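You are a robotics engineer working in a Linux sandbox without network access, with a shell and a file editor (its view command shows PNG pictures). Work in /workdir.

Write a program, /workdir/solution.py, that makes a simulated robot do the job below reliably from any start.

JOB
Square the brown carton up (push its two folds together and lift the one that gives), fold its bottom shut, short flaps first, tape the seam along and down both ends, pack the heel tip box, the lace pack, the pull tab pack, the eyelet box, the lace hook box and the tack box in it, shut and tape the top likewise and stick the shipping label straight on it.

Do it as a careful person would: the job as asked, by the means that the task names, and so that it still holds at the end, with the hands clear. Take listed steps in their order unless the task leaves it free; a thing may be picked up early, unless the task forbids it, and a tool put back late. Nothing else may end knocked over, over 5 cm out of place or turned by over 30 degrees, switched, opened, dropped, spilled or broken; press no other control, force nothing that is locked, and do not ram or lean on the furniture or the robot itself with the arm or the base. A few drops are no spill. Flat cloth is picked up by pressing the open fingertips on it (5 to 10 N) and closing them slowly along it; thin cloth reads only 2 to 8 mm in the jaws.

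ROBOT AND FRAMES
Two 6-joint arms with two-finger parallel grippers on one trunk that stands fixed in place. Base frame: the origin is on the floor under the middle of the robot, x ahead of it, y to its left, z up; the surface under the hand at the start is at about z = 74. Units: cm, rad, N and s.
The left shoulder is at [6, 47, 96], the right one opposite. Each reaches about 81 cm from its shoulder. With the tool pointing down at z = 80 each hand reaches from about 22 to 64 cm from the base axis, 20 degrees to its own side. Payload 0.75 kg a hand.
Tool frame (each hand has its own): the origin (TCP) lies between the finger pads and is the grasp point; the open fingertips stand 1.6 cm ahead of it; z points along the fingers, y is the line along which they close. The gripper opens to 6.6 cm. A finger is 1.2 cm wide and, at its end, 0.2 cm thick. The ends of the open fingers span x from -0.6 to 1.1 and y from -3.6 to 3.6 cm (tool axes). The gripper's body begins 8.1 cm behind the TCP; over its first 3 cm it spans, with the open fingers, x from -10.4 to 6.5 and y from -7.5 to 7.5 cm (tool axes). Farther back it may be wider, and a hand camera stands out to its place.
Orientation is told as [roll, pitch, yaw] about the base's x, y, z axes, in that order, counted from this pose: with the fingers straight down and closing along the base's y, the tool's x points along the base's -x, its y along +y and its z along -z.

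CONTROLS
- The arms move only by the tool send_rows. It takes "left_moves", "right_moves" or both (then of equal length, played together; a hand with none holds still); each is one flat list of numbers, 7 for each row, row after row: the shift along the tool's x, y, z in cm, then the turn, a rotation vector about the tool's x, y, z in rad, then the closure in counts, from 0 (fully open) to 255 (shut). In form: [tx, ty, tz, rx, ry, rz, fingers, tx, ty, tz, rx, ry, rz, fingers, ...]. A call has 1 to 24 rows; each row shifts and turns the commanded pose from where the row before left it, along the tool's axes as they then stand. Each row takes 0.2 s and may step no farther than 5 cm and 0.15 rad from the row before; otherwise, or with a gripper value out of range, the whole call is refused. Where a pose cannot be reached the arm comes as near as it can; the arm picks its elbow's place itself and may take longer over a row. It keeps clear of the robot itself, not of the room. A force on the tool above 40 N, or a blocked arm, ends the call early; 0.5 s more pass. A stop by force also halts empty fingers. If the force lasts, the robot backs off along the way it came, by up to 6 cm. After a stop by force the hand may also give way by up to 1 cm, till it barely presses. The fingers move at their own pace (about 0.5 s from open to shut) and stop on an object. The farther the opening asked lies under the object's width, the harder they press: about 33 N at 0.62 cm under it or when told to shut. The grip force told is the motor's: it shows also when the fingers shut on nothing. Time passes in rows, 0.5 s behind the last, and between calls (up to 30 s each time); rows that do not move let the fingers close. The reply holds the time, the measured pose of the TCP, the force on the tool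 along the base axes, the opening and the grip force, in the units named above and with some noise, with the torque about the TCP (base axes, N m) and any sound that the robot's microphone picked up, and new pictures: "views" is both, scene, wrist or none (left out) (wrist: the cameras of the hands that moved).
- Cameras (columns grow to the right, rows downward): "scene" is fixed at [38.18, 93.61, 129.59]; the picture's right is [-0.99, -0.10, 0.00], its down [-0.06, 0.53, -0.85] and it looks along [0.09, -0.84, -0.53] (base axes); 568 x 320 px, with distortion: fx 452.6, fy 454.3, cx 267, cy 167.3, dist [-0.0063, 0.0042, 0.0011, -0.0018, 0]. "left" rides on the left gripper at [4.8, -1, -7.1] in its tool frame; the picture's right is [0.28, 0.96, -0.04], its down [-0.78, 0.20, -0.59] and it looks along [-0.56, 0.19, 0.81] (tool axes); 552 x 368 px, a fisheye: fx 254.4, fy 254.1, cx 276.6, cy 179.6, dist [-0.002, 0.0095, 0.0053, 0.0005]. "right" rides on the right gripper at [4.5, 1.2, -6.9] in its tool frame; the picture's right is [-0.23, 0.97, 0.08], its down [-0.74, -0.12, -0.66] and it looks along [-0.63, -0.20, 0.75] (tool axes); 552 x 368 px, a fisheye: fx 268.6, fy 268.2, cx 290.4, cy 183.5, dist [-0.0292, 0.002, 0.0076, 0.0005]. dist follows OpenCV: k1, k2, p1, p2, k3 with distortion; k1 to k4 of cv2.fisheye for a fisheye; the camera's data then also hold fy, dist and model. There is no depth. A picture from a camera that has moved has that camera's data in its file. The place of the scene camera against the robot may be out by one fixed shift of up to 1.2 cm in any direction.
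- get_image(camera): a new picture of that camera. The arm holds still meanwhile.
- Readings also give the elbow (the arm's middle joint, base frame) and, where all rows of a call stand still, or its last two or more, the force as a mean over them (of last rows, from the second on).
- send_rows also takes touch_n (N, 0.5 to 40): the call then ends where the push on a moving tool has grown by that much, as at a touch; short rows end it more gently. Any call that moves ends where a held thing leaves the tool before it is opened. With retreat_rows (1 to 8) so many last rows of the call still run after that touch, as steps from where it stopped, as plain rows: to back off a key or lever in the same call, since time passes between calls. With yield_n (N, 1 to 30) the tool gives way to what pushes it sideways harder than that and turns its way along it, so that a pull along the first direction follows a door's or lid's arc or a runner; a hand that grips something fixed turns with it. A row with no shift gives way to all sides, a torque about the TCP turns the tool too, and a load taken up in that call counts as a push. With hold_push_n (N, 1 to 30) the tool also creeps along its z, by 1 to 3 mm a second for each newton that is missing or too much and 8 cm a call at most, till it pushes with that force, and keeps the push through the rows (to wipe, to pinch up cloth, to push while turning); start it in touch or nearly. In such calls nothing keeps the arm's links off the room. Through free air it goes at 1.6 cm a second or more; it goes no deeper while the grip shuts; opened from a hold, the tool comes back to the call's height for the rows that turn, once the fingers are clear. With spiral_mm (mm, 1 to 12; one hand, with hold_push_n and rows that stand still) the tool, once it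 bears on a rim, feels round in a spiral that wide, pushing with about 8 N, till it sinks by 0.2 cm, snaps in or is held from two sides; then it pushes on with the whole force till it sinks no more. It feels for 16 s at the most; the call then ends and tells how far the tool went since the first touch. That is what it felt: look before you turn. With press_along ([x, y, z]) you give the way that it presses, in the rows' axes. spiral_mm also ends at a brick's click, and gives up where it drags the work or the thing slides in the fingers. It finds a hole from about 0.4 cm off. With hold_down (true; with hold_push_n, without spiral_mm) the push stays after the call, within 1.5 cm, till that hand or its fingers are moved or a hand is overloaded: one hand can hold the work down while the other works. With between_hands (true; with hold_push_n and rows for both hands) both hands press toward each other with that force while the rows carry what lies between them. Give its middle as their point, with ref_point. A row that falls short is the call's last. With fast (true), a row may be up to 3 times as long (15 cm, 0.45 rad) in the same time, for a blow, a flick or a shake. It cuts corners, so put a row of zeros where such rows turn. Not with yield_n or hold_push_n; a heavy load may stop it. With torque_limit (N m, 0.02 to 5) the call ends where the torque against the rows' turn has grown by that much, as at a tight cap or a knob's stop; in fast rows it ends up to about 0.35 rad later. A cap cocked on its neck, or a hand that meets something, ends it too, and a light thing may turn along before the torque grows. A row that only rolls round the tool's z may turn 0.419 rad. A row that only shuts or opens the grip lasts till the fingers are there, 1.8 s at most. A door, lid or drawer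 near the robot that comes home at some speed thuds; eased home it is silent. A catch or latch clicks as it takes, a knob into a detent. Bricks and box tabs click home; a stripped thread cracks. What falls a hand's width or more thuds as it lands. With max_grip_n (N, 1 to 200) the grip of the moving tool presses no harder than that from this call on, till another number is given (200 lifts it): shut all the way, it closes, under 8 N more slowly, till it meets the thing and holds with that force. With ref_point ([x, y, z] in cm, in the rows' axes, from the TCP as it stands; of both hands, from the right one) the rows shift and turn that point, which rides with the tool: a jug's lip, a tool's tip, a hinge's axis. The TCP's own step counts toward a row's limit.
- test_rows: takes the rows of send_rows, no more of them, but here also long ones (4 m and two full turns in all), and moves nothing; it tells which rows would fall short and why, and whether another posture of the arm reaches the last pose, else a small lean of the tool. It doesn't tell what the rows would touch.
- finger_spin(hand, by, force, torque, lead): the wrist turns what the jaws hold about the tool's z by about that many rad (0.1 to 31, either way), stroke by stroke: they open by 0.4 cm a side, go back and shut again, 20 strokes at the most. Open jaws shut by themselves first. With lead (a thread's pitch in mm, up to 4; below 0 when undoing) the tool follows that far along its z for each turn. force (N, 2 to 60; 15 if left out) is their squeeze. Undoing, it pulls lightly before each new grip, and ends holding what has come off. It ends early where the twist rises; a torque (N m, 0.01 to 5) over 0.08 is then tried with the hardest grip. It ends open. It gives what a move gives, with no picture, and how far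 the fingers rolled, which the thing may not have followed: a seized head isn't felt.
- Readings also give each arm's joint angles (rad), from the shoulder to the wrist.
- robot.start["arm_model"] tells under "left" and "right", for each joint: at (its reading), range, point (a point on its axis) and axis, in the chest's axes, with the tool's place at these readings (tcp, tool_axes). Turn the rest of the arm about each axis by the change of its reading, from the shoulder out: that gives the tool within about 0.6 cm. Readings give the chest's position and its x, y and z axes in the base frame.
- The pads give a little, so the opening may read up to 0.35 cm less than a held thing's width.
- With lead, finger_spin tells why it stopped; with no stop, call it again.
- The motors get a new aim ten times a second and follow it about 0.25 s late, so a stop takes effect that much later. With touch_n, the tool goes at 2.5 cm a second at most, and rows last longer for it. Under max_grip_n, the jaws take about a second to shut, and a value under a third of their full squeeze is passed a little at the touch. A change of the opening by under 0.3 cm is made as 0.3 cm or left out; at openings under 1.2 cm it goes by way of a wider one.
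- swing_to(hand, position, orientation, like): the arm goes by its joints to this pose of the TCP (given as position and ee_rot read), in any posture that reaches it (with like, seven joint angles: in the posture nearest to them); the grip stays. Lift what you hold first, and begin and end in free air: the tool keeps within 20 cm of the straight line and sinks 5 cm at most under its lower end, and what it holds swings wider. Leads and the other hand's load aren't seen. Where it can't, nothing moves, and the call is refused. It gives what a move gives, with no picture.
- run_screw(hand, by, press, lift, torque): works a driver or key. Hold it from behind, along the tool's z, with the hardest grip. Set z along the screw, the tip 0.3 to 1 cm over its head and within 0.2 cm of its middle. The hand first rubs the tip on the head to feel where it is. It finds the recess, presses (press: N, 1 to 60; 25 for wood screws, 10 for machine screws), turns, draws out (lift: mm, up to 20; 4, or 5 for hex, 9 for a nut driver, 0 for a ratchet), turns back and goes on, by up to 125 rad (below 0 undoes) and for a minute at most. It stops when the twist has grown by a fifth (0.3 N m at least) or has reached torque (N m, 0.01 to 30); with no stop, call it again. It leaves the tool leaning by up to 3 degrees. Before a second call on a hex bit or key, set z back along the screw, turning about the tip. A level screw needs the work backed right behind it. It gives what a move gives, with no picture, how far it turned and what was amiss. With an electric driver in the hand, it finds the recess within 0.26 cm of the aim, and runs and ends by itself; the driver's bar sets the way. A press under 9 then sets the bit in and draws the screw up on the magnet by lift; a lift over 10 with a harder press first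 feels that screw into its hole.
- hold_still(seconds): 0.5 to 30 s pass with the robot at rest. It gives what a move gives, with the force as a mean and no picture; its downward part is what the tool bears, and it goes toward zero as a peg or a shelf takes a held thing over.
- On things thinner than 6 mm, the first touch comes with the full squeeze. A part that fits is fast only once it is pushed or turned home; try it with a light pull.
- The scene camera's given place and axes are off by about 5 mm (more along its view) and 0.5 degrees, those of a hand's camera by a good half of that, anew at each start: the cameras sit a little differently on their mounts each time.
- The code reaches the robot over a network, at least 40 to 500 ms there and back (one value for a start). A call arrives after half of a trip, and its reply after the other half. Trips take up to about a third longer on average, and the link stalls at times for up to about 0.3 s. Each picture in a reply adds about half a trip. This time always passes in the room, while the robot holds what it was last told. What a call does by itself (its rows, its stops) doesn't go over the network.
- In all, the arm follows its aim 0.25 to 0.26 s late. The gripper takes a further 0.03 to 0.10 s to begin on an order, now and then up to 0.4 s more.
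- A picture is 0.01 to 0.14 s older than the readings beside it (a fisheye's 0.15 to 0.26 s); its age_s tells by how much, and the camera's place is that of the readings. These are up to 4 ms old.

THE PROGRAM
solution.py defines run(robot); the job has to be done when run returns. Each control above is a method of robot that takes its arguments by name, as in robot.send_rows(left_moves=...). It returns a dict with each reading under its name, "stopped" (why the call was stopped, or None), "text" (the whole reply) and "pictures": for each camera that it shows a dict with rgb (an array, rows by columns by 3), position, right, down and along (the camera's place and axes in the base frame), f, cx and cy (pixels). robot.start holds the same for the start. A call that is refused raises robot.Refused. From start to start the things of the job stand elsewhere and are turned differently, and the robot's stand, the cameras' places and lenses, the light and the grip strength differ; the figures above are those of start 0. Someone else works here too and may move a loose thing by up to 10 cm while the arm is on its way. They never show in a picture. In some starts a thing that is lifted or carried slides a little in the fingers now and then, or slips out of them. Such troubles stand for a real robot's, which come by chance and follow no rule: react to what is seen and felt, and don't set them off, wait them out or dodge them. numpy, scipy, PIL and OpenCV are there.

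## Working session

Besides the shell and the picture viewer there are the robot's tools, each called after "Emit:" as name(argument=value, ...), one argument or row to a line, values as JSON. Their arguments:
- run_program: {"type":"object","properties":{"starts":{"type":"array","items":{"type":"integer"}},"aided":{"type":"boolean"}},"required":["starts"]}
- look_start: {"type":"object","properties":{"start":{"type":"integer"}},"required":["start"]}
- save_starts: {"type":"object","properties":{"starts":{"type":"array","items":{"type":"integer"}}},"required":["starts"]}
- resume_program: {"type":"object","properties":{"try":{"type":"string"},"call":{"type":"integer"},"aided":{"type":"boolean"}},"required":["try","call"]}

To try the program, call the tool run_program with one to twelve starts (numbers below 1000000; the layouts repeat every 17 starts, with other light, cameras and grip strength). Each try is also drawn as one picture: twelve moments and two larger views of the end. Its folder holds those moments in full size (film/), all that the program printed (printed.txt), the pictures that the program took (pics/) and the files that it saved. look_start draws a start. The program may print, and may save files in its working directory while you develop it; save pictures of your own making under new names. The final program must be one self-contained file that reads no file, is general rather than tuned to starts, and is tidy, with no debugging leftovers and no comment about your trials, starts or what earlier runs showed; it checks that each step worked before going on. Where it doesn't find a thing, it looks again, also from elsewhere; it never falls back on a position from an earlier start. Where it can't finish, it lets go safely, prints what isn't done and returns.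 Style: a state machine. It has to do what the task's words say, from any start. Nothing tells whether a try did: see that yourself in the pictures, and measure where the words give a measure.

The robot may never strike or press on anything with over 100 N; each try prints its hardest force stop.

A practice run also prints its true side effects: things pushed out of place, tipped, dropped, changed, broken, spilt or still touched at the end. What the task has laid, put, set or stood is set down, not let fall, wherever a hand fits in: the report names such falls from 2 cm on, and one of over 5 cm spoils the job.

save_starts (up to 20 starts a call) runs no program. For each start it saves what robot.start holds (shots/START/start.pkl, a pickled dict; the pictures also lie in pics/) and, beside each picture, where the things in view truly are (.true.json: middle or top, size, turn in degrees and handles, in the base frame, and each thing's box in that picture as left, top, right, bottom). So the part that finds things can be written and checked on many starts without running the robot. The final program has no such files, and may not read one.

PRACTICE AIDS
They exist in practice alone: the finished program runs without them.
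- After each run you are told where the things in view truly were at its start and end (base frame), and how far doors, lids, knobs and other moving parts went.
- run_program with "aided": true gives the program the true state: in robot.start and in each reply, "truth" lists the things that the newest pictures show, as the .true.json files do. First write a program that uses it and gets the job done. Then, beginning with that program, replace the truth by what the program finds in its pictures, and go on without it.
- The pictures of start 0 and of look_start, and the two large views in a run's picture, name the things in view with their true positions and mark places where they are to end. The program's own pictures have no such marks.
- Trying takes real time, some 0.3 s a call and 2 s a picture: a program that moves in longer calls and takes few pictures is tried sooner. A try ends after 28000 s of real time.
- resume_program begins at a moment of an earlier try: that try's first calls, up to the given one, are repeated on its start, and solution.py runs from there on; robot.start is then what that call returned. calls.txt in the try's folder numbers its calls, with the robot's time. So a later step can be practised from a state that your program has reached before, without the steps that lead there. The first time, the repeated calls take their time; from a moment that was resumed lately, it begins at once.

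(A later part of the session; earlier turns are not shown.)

```bash
cd /workdir && tail -c 2700 src/h_job.py; cat src/g_fold.py
```

```text
el(self):
        if not self.label_laid:
            self.bring_to_site(self.TAPING_SITE, self.plan_label)
            self.lay_label(self.take_label())
        self.see_label()
        self.press_label()
        self.check(abs(wrap(yaw_of(self.see_label()) - yaw_of(self.carton.pose), SQUARE)) < rad(8), "the label is not straight")
        return self.finish

    def finish(self):
        self.park(self.left, self.right)

    def let_go(self):
        """Put down what the hands hold, and take them off what they touch."""
        if self.carried:
            name, take, self.things[name] = self.carried
            if self.left.width > 2:
                self.travel({self.left: take.angles[self.left][0]}, pace=3.0)
                self.follow(take, 1, pace=1.0)
            else:
                self.note_item(name, Pose((*self.left.pose.p[:2], self.table + BOARD[2])))
            self.carried = None
        if self.grasp and self.right.width > 1.2:
            self.put_gun_back()
        self.grasp = None
        for arm in self.arms.values():
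            arm.carry()
            self.move({arm: [(None, gap(arm.width + 1.5)), None, None]}, max_grip_n=200)
            away = arm.goal.ahead(-3).moved(UP * 2)
            if arm.link.slack(arm.link.nearest(away, arm.goal_q)) > 0.03:
                self.move({arm: [away]}, pace=1.0)

    def undone(self):
        steps = [("squaring the carton up", self.carton and self.carton.corner > rad(55)), ("shutting and taping the bottom", BOTTOM in self.taped)]
        steps += [("packing the " + name, name in self.packed) for name in ITEMS]
        steps += [("shutting and taping the top", TOP in self.taped), ("sticking the label on straight", False)]
        return ", ".join(step for step, done in steps if not done)

    def give_up(self):
        for step in (self.let_go, self.finish):
            try:
                step()
            except (Setback, self.robot.Refused) as trouble:
                self.report(step, trouble)
        print("Not done: " + self.undone())

    def run(self):
        state = self.survey
        while state:
            if self.setbacks == self.TRIES:
                return self.give_up()
            try:
                if self.setbacks:
                    self.let_go()
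                    if self.carton:
                        self.see_carton()
                state, self.setbacks = self.enter(state), 0
            except (Setback, self.robot.Refused) as trouble:
                self.setbacks += 1
                self.report(state, trouble)

    def enter(self, state):
        return state()

    def report(self, state, trouble):
        print("%s: %s" % (state.__name__, trouble))


class Mover(Watcher):
    """Bringing the carton to a place where the hands have room for the next step."""
    FLAT_SITE, FOLDING_SITE, PACKING_SITE, TAPING_SITE = (41, -2, -90), (43, 0, -90), (41, 8, -78), (42, -10, -35)

    def cost_at(self, carton, planners):
        was, self.carton, cost = self.carton, carton, 0.0
        for planner in planners:
            cost += planner().cost if cost < self.limit else 0
        self.carton = was
        return cost

    def leeway(self, carton):
        """How far a carton is from the nearest thing, or from hanging too far over the table's edge."""
        boxes = carton.boxes()
        spots = np.array(list(itertools.product(np.linspace(-1, 1, 9), [0], np.linspace(-1, 1, 4))))
        points = boxes.p[:, None] + np.einsum("bij,bcj->bci", boxes.R, spots * boxes.half[:, None])
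        inside = min(cv2.pointPolygonTest(self.outline, (x, y), True) for x, y, _ in boxes.corners()[:4, [0, 1]].reshape(-1, 3))
        return min(Boxes(sum(self.things.values(), FRAME)).distance(points).min(), inside + 2.5)

    def plan_shift(self, there):
        stages = [self.carton.toward(there, s) for s in np.linspace(0, 1, 5)]
        if not there.stands():
            return self.plan_drag(stages)
        upright = [k for k in range(4) if abs(there.upper_folds()[k]) < 0.25]
        if self.carton.corner != there.corner:
            return self.plan_each({arm: self.pinches(stages, [self.carton.short_toward(arm)], [0]) for arm in self.arms.values()},
                                  without=["carton"], width=4)
        if FRONT in upright or BACK in upright:
            ways = self.pinches(stages, [k for k in upright if k in (FRONT, BACK)], (-8, -4, 0, 4, 8))
            bias = [3 * (1 + way[1].R[2, 2]) + 0.05 * norm(way[1].p - self.carton.middle()) - 0.6 for way in ways]
            return min(self.plan(arm, ways, bias, without=["carton"], width=4) for arm in self.arms.values())
        return self.plan_carry(stages)

    def plan_drag(self, stages):
        """Both hands press on the flat carton."""
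        frames = [Pose((*carton.middle()[:2], self.table + 2 * CARD + above), rz(wrap(yaw_of(carton.pose) + SQUARE, math.pi)))
                  for carton, above in [(stages[0], 5)] + [(carton, 0.2) for carton in stages] + [(stages[-1], 5)]]
        ways = {arm: [[frame * tips((x, -arm.link.sign * y, 0), aim(arm.link.sign * heading, 79), 0.25) for frame in frames]
                      for x in (0, -8) for y in (12, 17) for heading in (90, 45)] for arm in self.arms.values()}
        return self.plan_each(ways, bias=np.repeat((0, 1), 4), touch=["table"], without=["carton"], width=6.6)

    @staticmethod
    def pinches(stages, flaps, places):
        """Ways for a hand that comes from above round an upright flap."""
        stages = [(stages[0], 6)] + [(carton, 0) for carton in stages] + [(stages[-1], 6)]
        return [[carton.crease(k, carton.upper_folds()[k]) * tips((along, 0, FLAP - 3.3 + above), ry(rad(180 + tilt)) @ rz(rad(spin)))
                 for carton, above in stages] for k in flaps for along in places for tilt in range(-45, 46, 15) for spin in (0, 180)]

    def plan_carry(self, stages):
        """Both open hands astride two opposite upright edges."""
        def hands(carton, loose, dip, spin, diagonal):
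            frame = Pose((*carton.middle()[:2], max(carton.middle()[2] - 1, self.table + 6)), rz(yaw_of(carton.pose) + half_turn))
            headings = [90 + 90 * s - 45 * diagonal for s in (-1, 1)]
            return tuple(frame * tips((s * (LONG / 2 + CARD), -s * diagonal * (SHORT / 2 + CARD), 0), aim(heading, dip, spin), 0.25)
                         .moved(rz(rad(heading))[:, 0] * (3.3 - loose)) for s, heading in zip((-1, 1), headings))

        half_turn = math.pi * (stages[2].pose.R[1, 0] > 0)
        ways = [[hands(stages[0], 6, *hold)] + [hands(carton, -0.6, *hold) for carton in stages] + [hands(stages[-1], 6, *hold)]
                for hold in itertools.product((15, 30, 45), (0, 180), (1, -1))]
        return self.plan_both(ways, without=["carton"], width=6.6)

    def bring_to_site(self, usual, *planners, corner=None):
        """Move the carton, if that serves the steps to come or it has to be given another corner. Tells whether it was moved."""
        here, shape = self.carton, Carton(self.carton.pose, corner or self.carton.corner, self.carton.folds)
        middle, spread = vec(*usual[:2], yaw_of(here.pose) + wrap(rad(usual[2]) - yaw_of(here.pose), math.pi)), vec(10, 12, 0.5)
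        strays = np.random.default_rng(0).uniform(-1.7, 1.7, (5000, 3))
        least, best, tried = math.inf if corner else self.cost_at(here, planners) - 1, None, np.full((1, 3), 9.0)
        needed = min(0.3, self.leeway(here) - 0.5)
        for spacing, stray in itertools.product((0.6, 0.3, 0.1), [np.zeros(3)] + sorted(strays, key=norm)):
            if stray @ stray + 0.7 + len(tried) / 25 > least or len(tried) > 200 or np.linalg.norm(tried - stray, axis=1).min() < spacing:
                continue
            there = shape.at(*middle + stray * spread)
            if self.leeway(there) > 0.5 and all(self.leeway(here.toward(there, s)) > needed for s in (0.5, 0.25, 0.75)):
                tried = np.vstack([tried, stray])
                cost = stray @ stray + max(2 - self.leeway(there), 0) ** 2 + self.cost_at(there, planners)
                plan = self.plan_shift(there) if cost < least else None
                if plan and plan.cost < self.limit and cost + plan.cost / 2 < least:
                    least, best = cost + plan.cost / 2, (plan, there)
        print("   site", len(tried), least)
        if best:
            self.shift(*best)
        return bool(best)

    def shift(self, plan, there):
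        pinched = plan.width < 6
        self.park(*(arm for arm in self.arms.values() if arm not in plan.ways))
        self.begin(plan, gap(plan.width))
        self.confirm_carton()
        self.follow(plan, 1, 2, pace=1.2)
        if pinched:
            self.set_grip(plan.ways, SHUT)
        self.doubts.append(self.carton.toward(there, 0.5))
        self.carton = there
        for here in (1, 3):
            if not there.stands():
                self.press(dict.fromkeys(plan.ways, -UP), 22, 1.3)
            self.go(self.pressed_on(plan, here, here + 3), pace=0.9)
        if pinched:
            self.set_grip(plan.ways, gap(plan.width))
        self.follow(plan, -1, pace=1.2)
        self.see_carton()


class Folder(Mover):
    """Opening, turning and folding the carton."""
    RISING = ((20, 0, 68, 0, 2.6), (35, 0, 66, 0, 1.9), (50, 0.25, 58, 0, 1.4), (65, 0.7, 50, 0, 1.2), (80, 1, 42, 0.5, 1.0), (94, 1, 37, 1.3, 0.8))
    BENDING = ((104, 1.1, 0.7), (116, 0.6, 0.5), (126, 0.2, 0.3), (134, 0, 0.2), (130, 0, 0.2), (110, 0, 0.2), (100, -0.5, 0), (85, -4, 0))
    CREASING = ((0, 4), (0, 1), (20, 0), (40, 0), (60, 0), (80, 0), (95, 0), (103, 0), (80, 0), (55, 1), (40, 4))

    def along_carton(self):
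        """The arm at the carton's left wall and the one at its right wall."""
        return (self.left, self.right)[::1 if self.carton.pose.R[1, 0] < 0 else -1]

    def opened(self, skid):
        return Carton(self.carton.pose * Pose((skid, 0, 0)), rad(80))

    def at_folds(self, finger, corner, foot=0.0, deep=0.0, push=0.0, lifts=(-0.25, 0.0), dip=68):
        """One hand as a stop at the fold that stays down, and one astride the fold that gives, a finger (1 or -1) so deep under it."""
        site = Pose((*self.carton.pose(-LONG / 2, SHORT / 2, 0)[:2], self.table), rz(yaw_of(self.carton.pose)))
        c, s = math.cos(rad(corner)), math.sin(rad(corner))
        fold = vec(foot + LONG + (SHORT - deep) * c + CARD * s - push, 0, CARD + (SHORT - deep) * s - CARD * c + lifts[1])
        return (site * tips((foot, 0, CARD + lifts[0]), aim(0, dip), -0.25),
                site * tips(fold, aim(180, np.interp(corner, (90, 140), (70, 52)), -90 * finger), 0.25, 3.3 * finger))

    def plan_opening(self):
        """The carton skids toward the lifting hand as it opens; the cost takes in standing it up from there."""
        now, plans, rising = math.degrees(self.carton.corner), [], np.array(self.RISING).T
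        rising = np.array([np.interp(np.maximum(rising[0], now), rising[0], column) for column in rising])
        rising[1] -= rising[1, 0]
        for finger, skid in itertools.product((-1, 1), (8, 13)):
            hands = lambda *stage, **more: self.at_folds(finger, *stage, **more)
            way = [hands(now, -1, 0, -1.6, lifts, rising[2, 0]) for lifts in ((7, 7), (0.4, -0.6))]
            way += [hands(corner, share * skid, deep, push, (0.5 if share else 0, 0), dip) for corner, share, dip, deep, push in rising.T]
            skid *= rising[1, -1]
            way += [(hands(0, skid - back, lifts=(lift, 0), dip=44)[0], way[-1][1]) for back, lift in ((4, 6), (22, 20))]
            way += [(way[-1][0], hands(corner, skid, deep, push)[1]) for corner, deep, push in self.BENDING]
            plan = self.plan_both([way], 0.2 * (finger + 1) + 0.1 * (skid - 8), self.along_carton(),
                                  touch=["board"], without=["carton", "table"], width=6.6, margin=1.5)
            plan.choice = finger, skid
            plan.cost += min(self.cost_at(self.opened(skid), [self.plan_turning] * int(plan.cost < self.limit)) / 2, 10)
            plans.append(plan)
        return min(plans)

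    def lift_fold(self, plan):
        """Feel for the table, push the folds of the flat carton together, and lift the one that gives."""
        (stop, lifter), finger = self.along_carton(), plan.choice[0]
        squeeze = lambda: (lifter.pose.p - lifter.goal.p - stop.pose.p + stop.goal.p) @ self.carton.pose.R[:, 0]
        play = lambda pairs, pace: self.go(dict(zip((stop, lifter), map(list, zip(*pairs)))), pace=pace)
        play([self.at_folds(finger, 0, -1, 0, -1.6, (-0.25, -0.5))], 1.2)
        low = stop.pose(-0.25, 0, TIP)[2] - self.table - CARD
        high = lifter.pose(0.25, 3.3 * finger, TIP)[2] - self.table + (1.0, 1.1, 0.85)[self.setbacks % 3]
        pinch = lambda push, lift=0, foot=0, off=0: self.at_folds(finger, 0, foot, 0, push, (low + off, high + lift))
        play([pinch(-1.6, 0, -1, 0.3), pinch(-0.7, off=0.1), pinch(-0.7)], 1.2)
        self.settle(lifter, within=0.1)
        play([pinch(2.8), pinch(2.9, 2.5)], 0.4)
        print("   pinch", low, high, squeeze())
        self.check(squeeze() > 1.5, "a hand has slipped off its fold")
        rising = list(zip(*plan.ways.values()))[2:4]
        play(rising, 0.5)
        print("   given", squeeze())
        if not 0.7 < squeeze() < 2.8:
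            play([rising[0], pinch(1, 2.5)], 1.2)
            raise Setback("the fold does not give")

    def open_up(self):
        """Raise the fold, and bend the creases past square so that they stay."""
        plan = self.plan_opening()
        self.begin(plan, OPEN)
        self.confirm_carton()
        self.follow(plan, 1, 2, pace=1.2)
        self.doubts += [Carton(self.carton.pose, rad(corner)) for corner in (15, 45)]
        if self.carton.is_flat():
            self.lift_fold(plan)
        else:
            self.follow(plan, 2, 4, pace=0.8)
        self.carton = self.opened(plan.choice[1])
        self.follow(plan, 4, 8, pace=1.2)
        self.follow(plan, 8, 10)
        self.follow(plan, 10, 14, pace=1.2)
        self.wait(5)
        self.follow(plan, 14, pace=1.2)
        self.see_carton()

    def on_flap(self, k, fold, dip, spin, off=0.0, skew=0.0, reach=6.0, along=0.0):
        """The fingertips on the outer face of an upper flap."""
        out = self.carton.crease(k).R[:, 1]
        return tips(self.carton.crease(k, rad(fold))(along, CARD / 2 + off, reach),
                    aim(math.degrees(math.atan2(-out[1], -out[0])) + skew, dip, spin), 0.25)

    def overfold(self):
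        """How far the short flaps are bent in so that they stay down; the goods leave less room for it."""
        return 142 if self.carton.upper_end() == BOTTOM else 122

    def plan_short(self):
        stages = [(0, 4), (0, 1)] + [(fold, 0) for fold in np.linspace(15, self.overfold(), 8)]
        ways = {arm: [[self.on_flap(self.carton.short_toward(arm), fold, np.interp(fold, (0, 130), (40, dip)), spin, off, skew, 5.6) for fold, off in stages]
                      for dip in (65, 75, 85) for spin in (0, 180) for skew in (0, -12, 12)] for arm in self.arms.values()}
        for way in sum(ways.values(), []):
            way.append(way[-1].ahead(-15))
        return self.plan_each(ways, touch=["carton"], without=self.carton.upper_parts()[1::2], width=6.6, margin=1.0)

    def fold_short(self):
        plan = self.plan_short()
        self.begin(plan, OPEN)
        self.confirm_carton()
        self.follow(plan, 1, -1, pace=1.0)
        self.carton.upper_folds()[1::2] = rad(0.6 * self.overfold())
        self.wait(10)
        self.follow(plan, -1)
        self.see_carton()

    def pushes(self, k, stages, places):
        return [[self.on_flap(k, fold, np.interp(fold, (0, 90), dips), spin, off, skew, along=along) for fold, off in stages]
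                for dips in ((15, 40), (25, 60)) for spin in (0, 90, 180, 270) for skew in (-50, -25, 0, 25, 50) for along in places]

    def plan_tuck(self):
        """One hand holds both short flaps down while the other folds a long flap over them."""
        carton, plans = self.carton, []
        for holder, k in itertools.product(self.arms.values(), (FRONT, BACK)):
            lid = Pose(carton.lid().p, axes(UP, y=-carton.crease(k).R[:, 1]))
            sweep = [(carton.crease(k, rad(fold)).ahead(FLAP / 2), (LONG / 2, CARD / 2, FLAP / 2)) for fold in range(0, 91, 15)]
            wedges = [[lid * tips((0, y, z), aim(-90, dip, spin + twist), 0.25) for z in (11, 4, -2)]
                      for y in (2.8, 3.5, 4.2) for dip in (84, 90, 96) for spin in (0, 180) for twist in (0, -10, 10)]
            hold = self.plan(holder, wedges, margin=1.2, without=carton.upper_parts()[1::2], width=6.6, extra=sweep)
            if hold.cost < self.limit:
                push = self.plan(self.other(holder), self.pushes(k, self.CREASING, (-7, 7)), touch=["carton"], without=carton.upper_parts(),
                                 width=0, other=hold.angles[holder][-1])
                hold = Plan(hold.cost + push.cost, {**hold.ways, **push.ways}, {**hold.angles, **push.angles}, k)
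            plans.append(hold)
        return min(plans)

    def tuck(self):
        plan = self.plan_tuck()
        self.begin(plan, OPEN, SHUT)
        self.confirm_carton()
        (holder, wedge), (folder, push) = plan.ways.items()
        self.go({holder: wedge[1:]}, pace=1.2)
        self.settle(holder, within=0.5)
        self.go({folder: push[1:-3]}, pace=0.8)
        self.carton.upper_folds()[[LEFT, RIGHT, plan.choice]] = np.radians((87, 87, 52))
        self.wait(8)
        self.go({holder: wedge[1::-1]})
        self.go({folder: push[-3:]})
        self.see_carton()

    def plan_long(self):
        """Both long flaps are pressed down; one that has been folded before goes ahead and steadies the carton."""
        ways = {}
        for arm in self.arms.values():
            k = self.carton.facing(0, arm.link.sign)
            ahead = self.carton.upper_folds()[k] > 0.5
            stages = ((35, 4), (50, 0), (75, 0)) + ((103, 0),) * 8 + self.CREASING[-3:] if ahead else self.CREASING[:1] * 3 + self.CREASING
            ways[arm] = self.pushes(k, stages, [0])
        slant = [abs(skew) / 50 + 0.6 * (spin % 180 > 0) for _ in range(2) for spin in (0, 90, 180, 270) for skew in (-50, -25, 0, 25, 50)]
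        return self.plan_each(ways, bias=slant, touch=["carton"], without=self.carton.upper_parts(), width=1.5)

    def fold_long(self):
        plan = self.plan_long()
        self.begin(plan, gap(1.5))
        self.confirm_carton()
        self.follow(plan, 1, -3, pace=1.0)
        self.carton.upper_folds()[:] = np.radians((53, 88, 53, 88))
        self.wait(8)
        self.follow(plan, -3)
        self.see_carton()

    def plan_turning(self):
        """Both hands press on the short walls and turn the carton about its long axis, till the end that is to be shut next is up.

        The plan's choice is how the carton lies after each quarter turn.
        """
        carton, plans = self.carton, []
        level = rz(wrap(yaw_of(carton.pose) + SQUARE, math.pi) - SQUARE)
        first = Pose(carton.middle() + carton.pose.R[:, 2] * 2 * bool(self.taped), level)
        held = Carton(first.inv() * Pose(carton.middle(), carton.pose.R), SQUARE, carton.folds)
        profile, end = held.boxes().corners().reshape(-1, 3), held.pose.R[:, 2] * (TOP if self.taped else BOTTOM)

        def frame(angle, lift=0.0):
            return Pose((*first.p[:2], self.table + lift - (profile @ rx(angle)[2]).min()), level @ rx(angle))

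        def hand(frame, side, spin, loose):
            R = frame.R @ aim(90 + 90 * side, 0, side * spin)
            return tips(frame(side * (LONG / 2 + CARD + loose), 0, 0), R @ ry(np.clip(-R[2, 0] / 4, -0.12, 0.17)))

        for whole in (angle for angle in SQUARE * vec(1, -1, 2, -2) if rx(angle)[2] @ end > 0.7):
            lifted = [frame(angle, 2.3) for angle in np.linspace(0, whole, 9)]
            stages = [(frame(0, 2), 4), (frame(0), 1), (frame(0), -0.3)] + [(each, -0.3) for each in lifted]
            stages += [(frame(whole), -0.3), (frame(whole), 1), (frame(whole, 2), 4)]
            spins = [spin for spin in range(0, 360, 15) if abs(aim(0, 0, spin)[:, 1] @ end) < 0.72 and (self.taped or spin % 90 == 45)]
            plan = self.plan_both([[(hand(each, -1, spin, loose), hand(each, 1, spin, loose)) for each, loose in stages] for spin in spins],
                                  without=["carton"], width=4.5, margin=1.5)
            turned = lambda frame: Carton(frame * held.pose, SQUARE, carton.folds)
            plan.cost += 5 * max(1.5 - min(self.leeway(turned(each)) for each in lifted[1:]), 0)
            plan.choice = [turned(frame(angle)) for angle in np.linspace(0, whole, 1 + round(abs(whole) / SQUARE))[1:]]
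            plans.append(plan)
        return min(plans)

    def make_room(self):
        """Push the lying carton along, if that gives the hands more room at its ends."""
        carton = self.carton
        slid = lambda by: Carton(carton.pose * Pose((by, 0, 0)), carton.corner, carton.folds)
        by = min(range(-12, 13, 2), key=lambda by: 2.5 * bool(by) + abs(by) / 10 + self.cost_at(slid(by), [self.plan_turning]))
        if by:
            site = Pose(carton.middle(), axes(UP, x=carton.pose.R[:, 0] * by))
            ways = [[site * tips((x - LONG / 2 - CARD, 0, 0), aim(0, dip, spin), 0.25) for x in (-3, abs(by), abs(by) - 3)]
                    for dip in (15, 30, 45) for spin in (0, 180)]
            plan = self.plan(self.along_carton()[by < 0], ways, without=["carton"], width=6.6)
            self.park(*(arm for arm in self.arms.values() if arm not in plan.ways))
            self.begin(plan, OPEN)
            self.carton = slid(by)
            self.follow(plan, 1, pace=1.0)
            self.see_carton()

    def turn_over(self):
        """A carton that meets the table too early has swung between the hands; it is laid back, or it would topple."""
        plan = self.plan_turning()
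        self.begin(plan, gap(plan.width))
        self.confirm_carton()
        self.follow(plan, 1, 3, pace=1.0)
        self.press({arm: unit(way[2].p - way[1].p) for arm, way in plan.ways.items()}, 25, 1.2)
        turning = self.pressed_on(plan, 2, -2)
        self.go(turning, pace=1.0)
        self.doubts += plan.choice
        upright = self.taped or sum((arm.pose.p - arm.goal.p)[2] for arm in turning) < 1.1 + 0.4 * self.setbacks
        if upright:
            self.carton = plan.choice[-1]
            self.follow(plan, -2, pace=1.0)
        else:
            self.go({arm: (plan.ways[arm][:2] + way)[::-1] for arm, way in turning.items()}, pace=1.0)
        self.see_carton()
```

```bash
cd /workdir && cat src/e_see.py; cat exp/dev.py exp/all.py exp/one.py mk.sh
```

```text
# Tints: red and blue against green, and how far they may stray in strength and in hue.
CARDBOARD, PAPER, GREY = (0.16, -0.28, 0.17, 0.11), (0.01, -0.02, 0.16, 0.12), (-0.02, -0.03, 0.13, 0.1)
PALE, TAPE = (0.03, -0.04, 0.2, 0.17), (0.33, -0.57, 0.22, 0.14)
VIVID = RED, YELLOW, GREEN, BLUE, PURPLE = ((0.72, -0.09, 0.36, 0.2), (0.04, -0.68, 0.36, 0.13), (-0.46, -0.32, 0.32, 0.14),
                                            (-0.4, 0.36, 0.36, 0.16), (0.2, 0.43, 0.3, 0.14))
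ITEMS = {"heel tip box": ((7.08, 5.06, 3.54), YELLOW), "lace pack": ((8.59, 4.03, 2.52), GREEN),
         "pull tab pack": ((7.58, 4.03, 2.23), PURPLE), "eyelet box": ((6.08, 4.56, 3.03), BLUE),
         "lace hook box": ((5.56, 4.56, 3.03), PAPER), "tack box": ((5.56, 4.05, 2.83), RED)}
WORDS = {"lace hook box": "HOOKS"}


class Eye:
    """What is known of one camera beyond its data: how it truly sits, and its colour cast."""

    def __init__(self, arm=None):
        self.arm = arm
        self.mount = np.zeros(6)
        self.cast = np.zeros(2, np.float32)


class View(Camera):
    """A picture as the program uses it: with the posture it was taken in and what of the robot is in it."""
    COARSE = 4

    def __init__(self, data, eye, arms):
        super().__init__(data)
        self.eye, self.given = eye, self.pose
        if eye.arm:
            self.reading = eye.arm.reading
            self.given = eye.arm.link.frames(self.reading)[2].inv() * self.pose
        self.place()
        self.colour = cv2.GaussianBlur(self.rgb.astype(np.float32), (0, 0), 0.7)
        self.cover = self.robot_depth(arms)

    def place(self):
        arm, mount = self.eye.arm, self.eye.mount
        self.pose = Pose(self.given.p + mount[:3], turn(mount[3:]) @ self.given.R)
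        if arm:
            self.pose = arm.link.frames(self.reading + arm.offsets)[2] * self.pose

    def robot_depth(self, arms):
        """How far the camera sees, on a coarse grid, before it meets the robot or the rim of its lens."""
        grid = np.mgrid[:self.h:self.COARSE, :self.w:self.COARSE][::-1].transpose(1, 2, 0)
        rays = self.rays(grid.reshape(-1, 2))
        depth = np.minimum(Boxes(FRAME).depths(self.pose.p, rays).min(0), 999)
        for arm in arms:
            middles, radii = arm.balls(arm.q, loaded=False)
            away = np.linalg.norm(middles - self.pose.p, axis=1)
            along = rays @ (middles - self.pose.p).T
            hit = (along > 0) & (away ** 2 - along ** 2 < (radii + 0.008 * away) ** 2) & (away > radii + 1.5)
            depth = np.minimum(depth, np.where(hit, along - radii, 999).min(1))
        depth = depth.reshape(grid.shape[:2]) * (cv2.blur(self.colour.max(2), (9, 9))[::self.COARSE, ::self.COARSE] > 9)
        return cv2.erode(depth.astype(np.float32), np.ones((3, 3)))

    def hide(self, boxes):
        """Leave out what lies behind a thing."""
        grid = np.mgrid[:self.h:self.COARSE, :self.w:self.COARSE][::-1].reshape(2, -1).T
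        self.cover = np.minimum(self.cover, boxes.depths(self.pose.p, self.rays(grid)).min(0).reshape(self.cover.shape) + 1.5)

    def shows(self, points, pixels=None):
        """Which of the points are in the picture and not behind the robot."""
        pixels = self.project(points) if pixels is None else pixels
        cell = np.clip((pixels / self.COARSE + 0.5).astype(int), 0, np.subtract(self.cover.shape[::-1], 1))
        line = points - self.pose.p
        away = np.linalg.norm(line, axis=-1)
        inside = (pixels > 1).all(-1) & (pixels < (self.w - 2, self.h - 2)).all(-1) & (line @ self.pose.R[:, 2] > 0.3 * away)
        return inside & (self.cover[cell[..., 1], cell[..., 0]] > away)

    def hues(self, colours):
        """Red and blue against green, as logarithms, without the camera's cast."""
        logs = np.log(colours + 0.1 * colours.max(-1, keepdims=True) + 3)
        return logs[..., ::2] - logs[..., 1:2] - self.eye.cast

    def likeness(self, colours, tint):
        """How much each colour is like a tint, from 0 to 1."""
        red, blue, along, across = tint
        way, hues = unit((red, blue)), self.hues(colours)
        if tint in VIVID:
            hues = hues / np.maximum(hues @ way / math.hypot(red, blue), 1)[..., None]
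        off = (hues - (red, blue)) @ np.array([way / along, way[::-1] * (1, -1) / across]).T
        like = 1 / (1 + (off ** 2).sum(-1) ** 2)
        return like * np.clip(colours.max(-1) / 60 - 2.9, 0, 1) if tint is PAPER else like

    def edges(self, pixels, normals, outline, reach, tint):
        """Across each contour point, how far out the thing ends in the picture, and how plainly."""
        steps = np.arange(-reach - 3, reach + 3.1, 0.5)
        line = sample(self.colour, pixels[:, None] + normals[:, None] * steps[:, None])
        like = self.likeness(line, tint)
        change = np.linalg.norm(line[:, 8:-4] - line[:, 4:-8], axis=2) / (np.linalg.norm(line[:, 6:-6], axis=2) + 30)
        inner, outer = like[:, :-12], like[:, 12:]
        plain = np.sqrt(change) * inner * (1 - 0.8 * outer * outline[:, None] * (reach > 5 and tint is not GREY))
        at = (plain * (1 - 0.3 * (steps[6:-6] / reach) ** 2)).argmax(1)
        each = np.arange(len(at))
        near = line[each[:, None], at[:, None] + np.arange(13)]
        slope = np.maximum((np.diff(near, axis=1) * (near[:, -1:] - near[:, :1])).sum(2), 0) ** 2
        return steps[at + 6] + slope @ np.arange(-2.75, 3, 0.5) / (slope.sum(1) + 1e-9), plain[each, at]


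class Fit:
    """Adjusts numbers until the contours of the boxes that they describe lie on the edges in the pictures."""
    PLAIN = 0.16

    def __init__(self, views, shape, start, spread, tint, spacing=0.8, slip=1.5):
        self.views, self.shape, self.tint, self.spacing, self.slip = views, shape, tint, spacing, slip
        self.start, self.spread = np.array(start, float), np.array(spread, float)
        self.x = self.start.copy()
        self.shifts = np.zeros((len(views), 2))

    def marks(self, boxes, reach):
        """For each picture the contour points, their normals, the edge pixels found for them and how plain those are."""
        for view, shift in zip(self.views, self.shifts):
            index, local, pixels, normals, behind = boxes.contour(view, self.spacing)
            seen = view.shows(boxes.place(index, local), pixels) & (behind > (1.5 if reach < 6 else 99))
            index, local, pixels, normals = index[seen], local[seen], pixels[seen] + shift, normals[seen]
            out, plain = view.edges(pixels, normals, np.isinf(behind[seen]), reach, self.tint) if seen.any() else np.zeros((2, 0))
            yield index, local / boxes.half[index], normals, pixels + normals * out[:, None], plain

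    def misses(self, x, marks):
        boxes = self.shape(x)
        return np.concatenate([((view.project(boxes.place(index, share * boxes.half[index])) - found) * normals).sum(1)
                               for view, (index, share, normals, found, _) in zip(self.views, marks)])

    def support(self, flap):
        """How well the pictures bear out the contours, and the fluted free edge of one box that is a flap."""
        boxes = self.shape(self.x)
        marks = list(self.marks(boxes, 3))
        plain = np.concatenate([mark[4] for mark in marks])
        total = (np.minimum(plain / self.PLAIN / 2, 1) / (1 + (self.misses(self.x, marks) / 2) ** 4) - 0.75).sum()
        rim = boxes.parts[flap][0](boxes.half[flap] * np.linspace((-0.9, 0, 1), (0.9, 0, 1), 16))
        for view, shift in zip(self.views, self.shifts):
            pixels, sight = view.project(rim), rim - view.pose.p
            seen = view.shows(rim, pixels) & (boxes.depths(view.pose.p, unit(sight)).min(0) > np.linalg.norm(sight, axis=1) - 0.8)
            across = unit(pixels[-1] - pixels[0])[::-1] * (1, -1)
            line = sample(view.colour, (pixels + shift)[:, None] + across * np.arange(-3, 4)[:, None])
            contrast = np.linalg.norm(np.ptp(line, axis=1), axis=1) / (np.linalg.norm(line.mean(1), axis=1) + 30)
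            total += (np.minimum(contrast * view.likeness(line, self.tint).max(1) / 0.15, 2) - 1)[seen].sum()
        return total

    def run(self, *reaches):
        n = len(self.x)
        for reach in reaches:
            marks = list(self.marks(self.shape(self.x), reach))
            miss = self.misses(self.x, marks)
            plain = np.concatenate([mark[4] for mark in marks]) > self.PLAIN
            slopes = np.array([(self.misses(self.x + nudge, marks) - miss) * 100 for nudge in np.diag(self.spread) / 100]).T
            slopes = np.hstack([slopes, block_diag(*(mark[2] * self.slip for mark in marks))])
            was = np.r_[(self.x - self.start) / self.spread, 0 * self.shifts.ravel()]
            step, scale = np.r_[np.zeros(n), self.shifts.ravel() / self.slip], max(0.6, reach / 5)
            for _ in range(8):
                weighted = slopes.T * (plain / (scale ** 2 + (miss + slopes @ step) ** 2) / 4)
                step = np.linalg.solve(weighted @ slopes + np.eye(len(step)), -weighted @ miss - was)
            self.x = self.x + step[:n] * self.spread
            self.shifts = step[n:].reshape(-1, 2) * self.slip
            self.left = miss + slopes @ step
            self.points = len(miss)
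            self.share = (plain & (np.abs(self.left) < 1.5)).sum() / (self.points + 10)
        self.shape(self.x)
        return self


def plan_grid(middle, span, cell, yaw=0.0):
    """A square grid of level points round a middle, its rows along the yaw."""
    steps = np.arange(-round(span / cell), round(span / cell) + 1) * cell
    return Pose(middle, rz(yaw))(np.stack([*np.meshgrid(steps, steps), np.zeros((len(steps),) * 2)], -1))


def plan_view(views, grid, tint):
    """How much each point of a grid has a tint, as a mean over the pictures in which the nearer ones count more."""
    total, weight = 0, 0.02
    for view in views:
        pixels = view.project(grid)
        share = view.shows(grid, pixels) * (40 / np.linalg.norm(grid - view.pose.p, axis=-1)) ** 2
        total, weight = total + share * view.likeness(sample(view.colour, pixels), tint), weight + share
    return (total / weight).astype(np.float32)


def oblong(half, middle=(0, 0)):
    return lambda xy: (np.abs(xy - middle[:2]) - half[:2]).max(-1)


def matches(grid, yaws, size, *layers, count=1):
    """The best unlike poses, with scores, in which shapes are filled and their rims are not; a layer is (plan, shape, rim)."""
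    cell = norm(grid[0, 1] - grid[0, 0])
    yaws = np.radians(yaws)
    scores = np.zeros((len(yaws), *grid.shape[:2]), np.float32)
    for score, yaw in zip(scores, yaws):
        for plan, shape, rim in layers:
            out = shape(plan_grid((0, 0, 0), size, cell, -yaw)[..., :2])
            inside = np.clip(0.5 - out / cell, 0, 1)
            around = np.clip(0.5 - (out - rim) / cell, 0, 1) - inside
            score += cv2.filter2D(plan, -1, np.float32(inside / inside.sum() - around / around.sum()), borderType=cv2.BORDER_REPLICATE)
    found = []
    for _ in range(count):
        k, i, j = np.unravel_index(scores.argmax(), scores.shape)
        found.append((scores[k, i, j], Pose(grid[i, j], rz(yaws[k]))))
        alike = np.abs(wrap(yaws - yaws[k], len(yaws) * (yaws[1] - yaws[0]))) < 0.8
        scores[alike[:, None, None] & (np.linalg.norm(grid - grid[i, j], axis=2) < size / 2)] = -9
    return found


def locate(views, parts, tint, guesses, doubt, reaches=(12, 6, 3, 3), spacing=0.4):
    """The best fit of a level thing from scored guesses, with doubts in x, y, z, yaw and scale: how sure, pose, scale."""
    found = []
    for score, guess in guesses:
        place = lambda x: Pose(guess.p + x[:3], rz(x[3]) @ guess.R)
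        shape = lambda x: Boxes((place(x) * Pose(part.p * x[4], part.R), np.multiply(half, x[4])) for part, half in parts)
        fit = Fit(views, shape, (0, 0, 0, 0, 1), doubt, tint, spacing, 0.8).run(*reaches)
        found.append((fit.share + score / 2 - abs(fit.x[4] - 1), fit.share, place(fit.x), fit.x[4]))
    return max(found, key=lambda entry: entry[0])[1:]


def filled(plan, cells):
    return cv2.morphologyEx(plan, cv2.MORPH_CLOSE, np.ones((cells, cells)))


def find_flat_carton(views, table):
    grid = plan_grid((50, 5, table), 45, 1.0)
    plan = plan_view(views, grid, (*CARDBOARD[:2], 0.22, 0.18))
    score, pose = matches(grid, range(-180, 0, 4), 31, (plan, oblong(((LONG + SHORT) / 2, RIM[FRONT] + FLAP)), 4))[0]
    return score, vec(*pose(-SHORT / 2, 0, 0)[:2], yaw_of(pose), table)


def find_word(views, word, half, near, span):
    """A pale face with a dark word on it, on the level of a place and within a span of it: how sure, and its pose."""
    cell = half[0] / 28
    grid, spots = plan_grid(near, span + 4, cell), plan_grid((0, 0, 0), 36, 1)
    face = np.zeros((290, 290), np.uint8)
    face[66:224, 44:246] = 255
    ink = cv2.putText(np.zeros_like(face), word, (58, 134), cv2.FONT_HERSHEY_SIMPLEX, 1.63, 255, 5)
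    ink = cv2.GaussianBlur(np.float32(cv2.line(ink, (84, 183), (206, 183), 42, 14)), (0, 0), 4)
    found = []
    for view in views:
        colours = sample(view.colour, view.project(grid))
        ground = filled(colours, 13)
        pale = np.float32(view.likeness(ground, PALE) * view.shows(grid))
        dark = cv2.GaussianBlur(1 - (colours.mean(2) + 20) / (ground.mean(2) + 20), (0, 0), 0.7)
        squarely = 0.85 + 0.15 * unit(view.pose.p - grid)[..., 2]
        for yaw in np.radians(np.arange(0, 360, 5)):
            at = 145 + (spots @ rz(yaw))[..., :2] * (4, -4)
            weight = np.float32(sample(face, at)) / sample(face, at).sum()
            mark = sample(ink, at) - (sample(ink, at) * weight).sum()
            mean = lambda plan, kernel=1: cv2.filter2D(plan, -1, weight * kernel)
            score = mean(dark, mark) / np.sqrt((np.abs(mean(dark ** 2) - mean(dark) ** 2) + 1e-4) * (weight * mark ** 2).sum())
            score *= np.minimum(2 * mean(pale), 1) * squarely
            found.append((score.max(), Pose(grid.reshape(-1, 3)[score.argmax()], rz(yaw))))
    return max(found, key=lambda entry: entry[0])


def edge_tint(name):
    """The tint of an item in the shade too."""
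    return PALE if ITEMS[name][1] is PAPER else ITEMS[name][1]


def find_item(views, name, half, near, span, size_doubt=0.015):
    """An item of these half sizes, on the level of a place and within a span of it; its pose is that of its lower face."""
    top, parts, doubt = UP * 2 * half[2], [(Pose(UP * half[2]), half)], (0.5, 0.5, 0.25, 0.1, size_doubt)
    if name in WORDS and half[0] > half[1] > half[2]:
        match, pose = find_word(views, WORDS[name], half, near + top, span)
        return 2.5 * (match - 0.69) + locate(views, parts, PALE, [(0, pose.moved(-top))], doubt, (4, 3))[0] / 2, pose.moved(-top), 1.0
    grid = plan_grid(near + top, span + 5, 0.2)
    plan = plan_view(views, grid, ITEMS[name][1])
    face, words = (filled(plan, 5), oblong(half), 0.8), (1.5 * (filled(plan, 5) - plan), oblong(half * (0.75, 0.6, 1)), 0.8)
< truncated lines 265-273 >
... 0, 2]])]:
        if found[0][0] < 0.7 and sizes[2] != half[2]:
            sure, pose, scale = find_item(views, name, sizes, near, span, size_doubt)
            found.append((sure - 0.1, pose, sizes * scale))
    return max(found, key=lambda entry: entry[0])


def find_gun(views, near, span):
    grid = plan_grid(near + UP * 5, span + 12, 0.4)
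    handle = oblong(GUN_RED[0][1], GUN_RED[0][0].p - ROLL_AXLE)
    shape = lambda xy: np.minimum(np.linalg.norm(xy, axis=-1) - HUB, handle(xy))
    guesses = matches(grid, range(0, 360, 6), 21, (plan_view(views, grid, RED), shape, 1.5), count=2)
    return locate(views, GUN_RED, RED, [(score, pose * Pose(-ROLL_AXLE - UP * 2.1)) for score, pose in guesses], (1, 1, 0.3, 0.1, 0.001))


def find_label(views, near, span):
    grid = plan_grid(near, span + 8, 0.3)
    guesses = matches(grid, range(-90, 90, 6), 9, (filled(plan_view(views, grid, PAPER), 7), oblong(LABEL), 1.2), count=3)
    return locate(views, [(Pose(), LABEL)], PAPER, guesses, (1, 1, 0.3, 0.1, 0.005))


def find_leaflet(views, table, table_tint):
    grid = plan_grid((72, 5, table), 55, 1.0)
    plan = plan_view(views, grid, GREY) - plan_view(views, grid, table_tint)
    guesses = matches(grid, range(-60, 60, 4), 26, (plan / 2, oblong((3, LEAFLET[0][1][1]), vec(3, 0)), 3), count=3)
    return locate(views, LEAFLET, GREY, guesses, (2, 2, 0.2, 0.1, 0.02), (20, 10, 5, 3), 1.5)


def find_board(views, table):
    grid = plan_grid((52, 25, table + BOARD[2] * 2), 45, 0.7)
    load = sum(plan_view(views, grid + UP * 2, ITEMS[name][1]) for name in ("heel tip box", "pull tab pack"))
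    guesses = matches(grid, range(0, 180, 6), 20, (filled(plan_view(views, grid, GREY), 11), oblong(BOARD), 2.5), (6 * load, oblong(BOARD), 2.5), count=4)
    return locate(views, [(Pose(-BOARD * UP), BOARD)], GREY, guesses, (1.5, 1.5, 0.2, 0.1, 0.04), (20, 10, 5, 3), 1.0)


def find_table_top(views, carton, table):
    """The tint of the table round the flat carton, and the outline of what has that tint."""
    middle = vec(*carton.middle()[:2], table)
    grid = plan_grid(middle, 70, 1.0)
    ring = grid[np.abs(carton.boxes().distance(grid) - 3) < 1.5][None]
    tint = (*np.median(np.vstack([view.hues(sample(view.colour, view.project(ring)))[view.shows(ring)] for view in views]), 0), 0.2, 0.1)
    top = cv2.morphologyEx(plan_view(views, grid, tint), cv2.MORPH_OPEN, np.ones((4, 4))) > 0.5
    return tint, cv2.convexHull(np.float32(grid[top][:, :2]))


def calibrate(views, eyes, guess):
    """Find the joints' offsets and the cameras' true places and casts from pictures of the flat carton."""
    def shape(x):
        for eye, numbers in zip(eyes, x[4:].reshape(-1, 12)):
            eye.mount = numbers[:6]
            if eye.arm:
                eye.arm.offsets = numbers[6:]
        for view in views:
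            view.place()
        return carton_boxes(lying(*x[:4]), FLAT)

    card = plan_grid(Carton(lying(*guess), FLAT).middle(), 9, 1.0)
    spread = [3, 3, 0.1, 1]
    for eye in eyes:
        hues = np.vstack([view.hues(sample(view.colour, view.project(card)))[view.shows(card)] for view in views if view.eye is eye])
        if len(hues) > 50:
            eye.cast = eye.cast + np.median(hues, 0) - CARDBOARD[:2]
        spread += [*np.repeat((0.25, 0.005) if eye.arm else (0.8, 0.01), 3), 0.03, 0.015, 0.015, 0.05, 0.04, 0.05]
    return Fit(views, shape, np.r_[guess, np.zeros(12 * len(eyes))], spread, CARDBOARD, 1.0, 0.5).run(45, 30, 15, 6, 3, 3)


def carton_shifts(views, expected):
    """By how much a carton may have been moved and turned, going by the room that all the pictures leave for it."""
    site = Pose(expected.middle(), rz(yaw_of(expected.pose)))
    half, guesses = site.inv()(expected.boxes().corners()).max((0, 1)), [(0, site)]
    for grid in (plan_grid(site(0, 0, z), 50, 1.0) for z in (0, 0.9 * half[2])):
        plan = np.prod([plan_view([view], grid, CARDBOARD) + ~view.shows(grid) / 4 for view in views], 0) ** (1.5 / len(views))
        guesses += matches(grid, range(0, 180, 6), 30, (np.float32(plan), oblong(half), 4), count=2)
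    return [(*(pose.p - site.p)[:2], wrap(yaw_of(pose) + more - yaw_of(site), math.pi)) for _, pose in guesses for more in (-0.25, 0.25)]


def fit_carton(views, expected, taped, shift=(0, 0, 0)):
    """The fit of a carton that is about as expected, and that carton; taped are the ends that are known to be shut."""
    def carton(x):
        seen = Carton(expected.pose, x[3], expected.folds).at(*x[:3])
        seen.upper_folds()[:] = x[4:]
        return seen

    loose = expected.stands() and expected.upper_end() not in taped
    spread = [4, 4, 0.3, 0.02 if taped or expected.is_flat() else 0.25] + [0.3 if loose else 0.02] * 4
    start = np.r_[expected.site() + shift, expected.corner, expected.upper_folds()]
    fit = Fit(views, lambda x: carton(x).boxes(), start, spread, CARDBOARD, 0.8, 1.0).run(50, 35, 20, 10, 6)
    folds = np.radians(np.arange(-32, 108, 4))
    for i, flap in enumerate(expected.upper_parts() if loose else (), 4):
        support = []
        for fit.x[i] in folds:
            support.append(fit.support(flap) - min(((fit.x[i] - start[i]) / 0.2) ** 2, 6))
        fit.x[i] = fit.start[i] = folds[np.argmax(support)]
    return fit.run(5, 3, 3), carton(fit.x)


np.set_printoptions(suppress=True, precision=2, linewidth=200)
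import traceback, time, pickle, builtins, base64, zlib, sys, copy
def print(*a):
    with open('out.txt','a') as f: builtins.print(*a,file=f)
def enc(o):
    if isinstance(o,dict): return {k:enc(v) for k,v in o.items()}
    if type(o) in (list,tuple): return type(o)(enc(v) for v in o)
    if type(o).__name__ in globals() and hasattr(o,'__dict__'): return {'@':type(o).__name__,'d':enc(o.__dict__)}
    return o
def dec(o):
    if isinstance(o,dict):
        if '@' in o:
            x=object.__new__(globals()[o['@']]); x.__dict__.update(dec(o['d'])); return x
        return {k:dec(v) for k,v in o.items()}
    if type(o) in (list,tuple): return type(o)(dec(v) for v in o)
    return o
class Spy:
    def __init__(s,robot): s._r=robot; s.n=0; s.Refused=robot.Refused; s.start=dict(robot.start); s.hook=None; s.before=None
    def __getattr__(s,name):
        def call(**k):
            if s.before: s.before()
            s.n+=1
            r=getattr(s._r,name)(**k)
            if s.hook: s.hook(name,r)
            return r
        return call
def jac(link,q):
    P=link.frames(q)[2]; J=np.zeros((6,6))
    for i in range(6):
        d=np.zeros(6); d[i]=1e-4; Q=link.frames(q+d)[2]; J[:3,i]=(Q.p-P.p)/1e-4/100; J[3:,i]=turn_of(Q.R@P.R.T)/1e-4
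    return J
def real(a): return a.force+np.linalg.solve(jac(a.link,a.q).T,vec(.25,2.2,1.9,.05,.15,0)*a.drift)[:3]
class Stop(Exception): pass
class Dev(Job):
    until=None
    def __init__(s, robot):
        spy=Spy(robot); s.T={}; s._fresh={}; s._states={}; s._pics=[]; s._calls=[]; s.v={}; s.off=np.zeros(3); s.state=None; s._t=time.time()
        res=globals().get('RESUME')
        if res:
            st=dec(min((pickle.loads(zlib.decompress(base64.b64decode(r))) for r in res),key=lambda q:abs(q['reply']['t']-spy.start.get('t',0))+sum(norm(np.subtract(q['reply'][k],spy.start.get(k,0))) for k in ('left_position','right_position')))); spy.start={**st['reply'],**spy.start}
            spy.start.setdefault('arm_model',{k:{'point':[0,[6,y,0]]} for k,y in zip(SIDES,(47,-47))})
        Job.__init__(s,spy); spy.hook=s.hook
        if res:
            spy.n=st.pop('n'); st.pop('reply'); arms=st.pop('arms'); eyes=st.pop('eyes'); s.__dict__.update(st)
            for k in SIDES: s.arms[k].__dict__.update(arms[k].__dict__)
            for k,e in s.eyes.items(): e.mount,e.cast=eyes[k].mount,eyes[k].cast
            s.survey=getattr(s,s.state)
        else: s.hook('start',spy.start)
    def enter(s,state):
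        s.state=state.__name__; s.snap(); print('== %s #%d t%.0f real%.0f cpu%.0f'%(s.state,s.robot.n,s.reply.get('t',0),time.time()-s._t,time.process_time()))
        if s.until and s.until(): raise Stop()
        return state()
    def report(s,state,e):
        print('!! #%d'%s.robot.n,state.__name__,str(e)[:80],[(f.name,f.lineno) for f in traceback.extract_tb(e.__traceback__)][2:]); s.show('at')
    def begin(s,plan,*g,**k):
        print('   #%d begin %s cost %.1f choice %s'%(s.robot.n,traceback.extract_stack()[-2].name,plan.cost,getattr(plan.choice,'cost',str(plan.choice)[:20])),[a.side[0] for a in plan.ways]); return Job.begin(s,plan,*g,**k)
    def shift(s,plan,there):
        print('   shift to',there.site()*(1,1,57.3)); return Job.shift(s,plan,there)
    def see_carton(s,*o,**k):
        e=s.carton
        try: return Job.see_carton(s,*o,**k)
        finally:
            c=s.carton; t=s.true_carton()
            far=lambda a,b,k: np.abs(np.r_[(a.middle()-b.middle())/.6,wrap(yaw_of(a.pose)-yaw_of(b.pose),math.pi)/.03,(a.corner-b.corner)/.04,(a.upper_folds()-b.upper_folds())/.15]).max()>k
            if far(e,c,3): print('       meant',describe(e))
            print('       seen ',describe(c))
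            if t and far(t,c,1): print('       TRUE ',describe(t))
    def take_stock(s):
        if 'brown carton' in s.T and not s.off.any(): s.off=s.carton.boxes().p[0]-s.T['brown carton']['centre']; print('   off',s.off)
        return Job.take_stock(s)
    def see_grasp(s):
        Job.see_grasp(s); g=s._fresh.get('red tape gun')
        if g: G=(s.right.pose*s.grasp.inv()).inv(); print('       TRUE gun',G(g['centre']+s.off)-(-14.13,5.05,0),G(g['handles'][0]+s.off)-(-23.5,3.3,0))
    def snap(s):
        st={k:v for k,v in s.__dict__.items() if k[0]!='_' and k not in('robot','left','right','reply','views','survey','until','carried')}
        st.update(n=s.robot.n,reply={k:v for k,v in s.reply.items() if k not in('pictures','truth')})
        s._states[s.robot.n]=zlib.compress(pickle.dumps(enc(st)))
    def hook(s,name,r):
        if r.get('truth') and r.get('pictures'):
            for t in r['truth']: s.T[t['name']]=t; s._fresh[t['name']]=t
        for c,p in (r.get('pictures') or {}).items():
            p=dict(p); p['rgb']=cv2.imencode('.png',np.asarray(p['rgb'],np.uint8))[1].tobytes()
            s._pics.append(dict(n=s.robot.n,cam=c,data=p,truth=r.get('truth'),arms=enc(s.arms),eye=(s.eyes[c].mount,s.eyes[c].cast),carton=copy.deepcopy(enc(s.carton)),table=s.table,things=enc(s.things),taped=set(s.taped),off=s.off,grasp=enc(s.grasp),halves=dict(s.halves),tag=[f.name for f in traceback.extract_stack()[-11:-2]]))
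        if name!='get_image':
            if name!='start': s._fresh={}
            s._calls.append((s.robot.n,name,r.get('stopped'),r.get('t'),[f.name for f in traceback.extract_stack()[-8:-4]],{k:(a.link.frames(joints_read(r,k)+a.offsets)[2](0,0,TIP),a.goal(0,0,TIP),r[k+'_contact_force'],r[k+'_width']) for k,a in s.arms.items() if k+'_contact_force' in r}))
            for l in r.get('text','').split('\n'):
                if l and not l.startswith(('t:','left_','right_','chest','truth','pictures','taken')) and 'joints allow' not in l and 'stops so far' not in l: print('   TXT',s.robot.n,l.split(' (the readings')[0].split('; the commanded')[0][:140])
    def show(s,tag,sides=SIDES):
        for k in sides:
            a=s.arms[k]; m=a.pose; g=a.goal
            print(f"   #{s.robot.n} {tag} {k[0]} tip{m(0,0,TIP).round(1)} e{m.p-g.p} F{a.force.round()} w{a.width}")
    def pic(s,*cams):
        for c in cams: s.robot.get_image(camera=c)
    def true_carton(s):
        return true_carton(s._fresh,s.T,s.off,s.carton)
    def note(s,tag,cams=('scene',),sides=SIDES):
        s.show(tag,sides); s.pic(*cams); c=s.true_carton()
        if c: print('    TRUE',describe(c))
    def why(s,arm,way,**room):
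        sp=s.space(arm,**room); q=arm.link.solve(np.array([a.p for a in way]),np.array([a.R for a in way])); q=np.unwrap(q,axis=1)
        print(arm.side,'cost',sp.rate([way])[0],'stretch',arm.link.span(q[0]).round())
        for k in (0,1): print('   slack',arm.link.slack(q[k]-arm.offsets),'bend',q[k,:,4].round(1))
        print('   free',sp.clearance(q[0]).round(1))
    def save(s):
        s.snap()
        pickle.dump(s._pics,open('pics.pkl','wb')); pickle.dump(s._calls,open('calls.pkl','wb')); pickle.dump(s._states,open('states.pkl','wb'))
WALLS=('front','right','back','left')
PARTS=['brown carton']+['brown carton %s wall'%w for w in WALLS[1:]]+['brown carton %s %s flap'%(w,e) for e in('bottom','top') for w in WALLS]
def describe(c):
    return "(%.1f %.1f %.1f) yaw %.1f up %.2f corner %.1f"%(*c.middle(),math.degrees(yaw_of(c.pose)),c.pose.R[2,2],math.degrees(c.corner))+f" {np.degrees(c.upper_folds()).round().astype(int)}"
def true_carton(F,T,shift,prior=None):
    corner=prior.corner if prior else rad(2)
    for k in (1,2,3):
        if PARTS[k] in F: corner=rad(F[PARTS[k]]['now'] if k!=2 else 180-F[PARTS[k]]['now'])
    c=Carton(Pose(),corner,[rad(T[n]['now']) if n in T else 0 for n in PARTS[4:]]); B=c.boxes(); a=[];b=[]
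    for k,n in enumerate(PARTS):
        if n in F:
            a.append(B.p[k]); b.append(F[n]['centre']+shift)
            if k>=4: a.append(flap_frame(wall_frames(c.pose,corner)[k%4],k%4,BOTTOM if k<8 else TOP,0).p); b.append(F[n]['pivot']+shift)
    if len(a)<3: return None
    a=np.array(a); b=np.array(b)
    if np.linalg.svd(a-a.mean(0))[1][1]<2: return None
    R=Rotation.align_vectors(b-b.mean(0),a-a.mean(0))[0].as_matrix(); c.pose=Pose(b.mean(0)-R@a.mean(0),R)
    return c
def run(robot):
    d=Dev(robot)
    try: main(d)
    except Stop: pass
    except Exception:
        e=sys.exc_info(); print('FAIL',repr(e[1])[:200],[(f.name,f.lineno) for f in traceback.extract_tb(e[2])][1:])
    print('END #%d t%.0f real%.0f'%(d.robot.n,d.reply.get('t',0),time.time()-d._t)); d.save()
def gunchk(s,tag,cams=('scene',)):
    s.pic(*cams); c=s.true_carton(); lid=s.carton.lid(); L=lid.inv(); R=s.right
    G=L*R.pose*s.grasp.inv(); Gg=L*R.goal*s.grasp.inv(); g=s._fresh.get('red tape gun')
    t='#%d %s roller goal%s e%s F%s w%.2f'%(s.robot.n,tag,Gg.p.round(1),(G.p-Gg.p).round(1),(L.R@R.force).round(),R.width)
    if g: t+=' gun%s%s'%((L(g['centre']+s.off)-G(-14.13,5.05,0)).round(1),(L(g['handles'][0]+s.off)-G(-23.5,3.3,0)).round(1))
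    if c: t+=' box%s r%s %s'%(L(c.middle()+c.pose.R[:,2]*c.upper_end()*5.25).round(1),np.degrees(L.R@turn_of(c.pose.R@s.carton.pose.R.T)).round(1),np.degrees(c.folds).round().astype(int))
    print(re.sub(' +',' ',t+' L e%s'%(L.R@(s.left.pose.p-s.left.goal.p)).round(1)))
def main(d): d.run()
def main(d):
    first=d.state
    d.until=lambda: d.state!=first and d.state!='tape'
    d.run()
#!/bin/bash
# mk.sh exp/x.py [run_dir call]...
cd /workdir; cat src/[a-h]_*.py exp/dev.py $1 > solution.py; shift
if [ -n "$1" ]; then python3 - "$@" >> solution.py <<'PY'
import pickle,base64,sys
a=sys.argv[1:]
print('RESUME=',[base64.b64encode(pickle.load(open('runs/%s/states.pkl'%d,'rb'))[int(n)]) for d,n in zip(a[::2],a[1::2])])
PY
fi
python3 -c "import ast;ast.parse(open('solution.py').read())"
```

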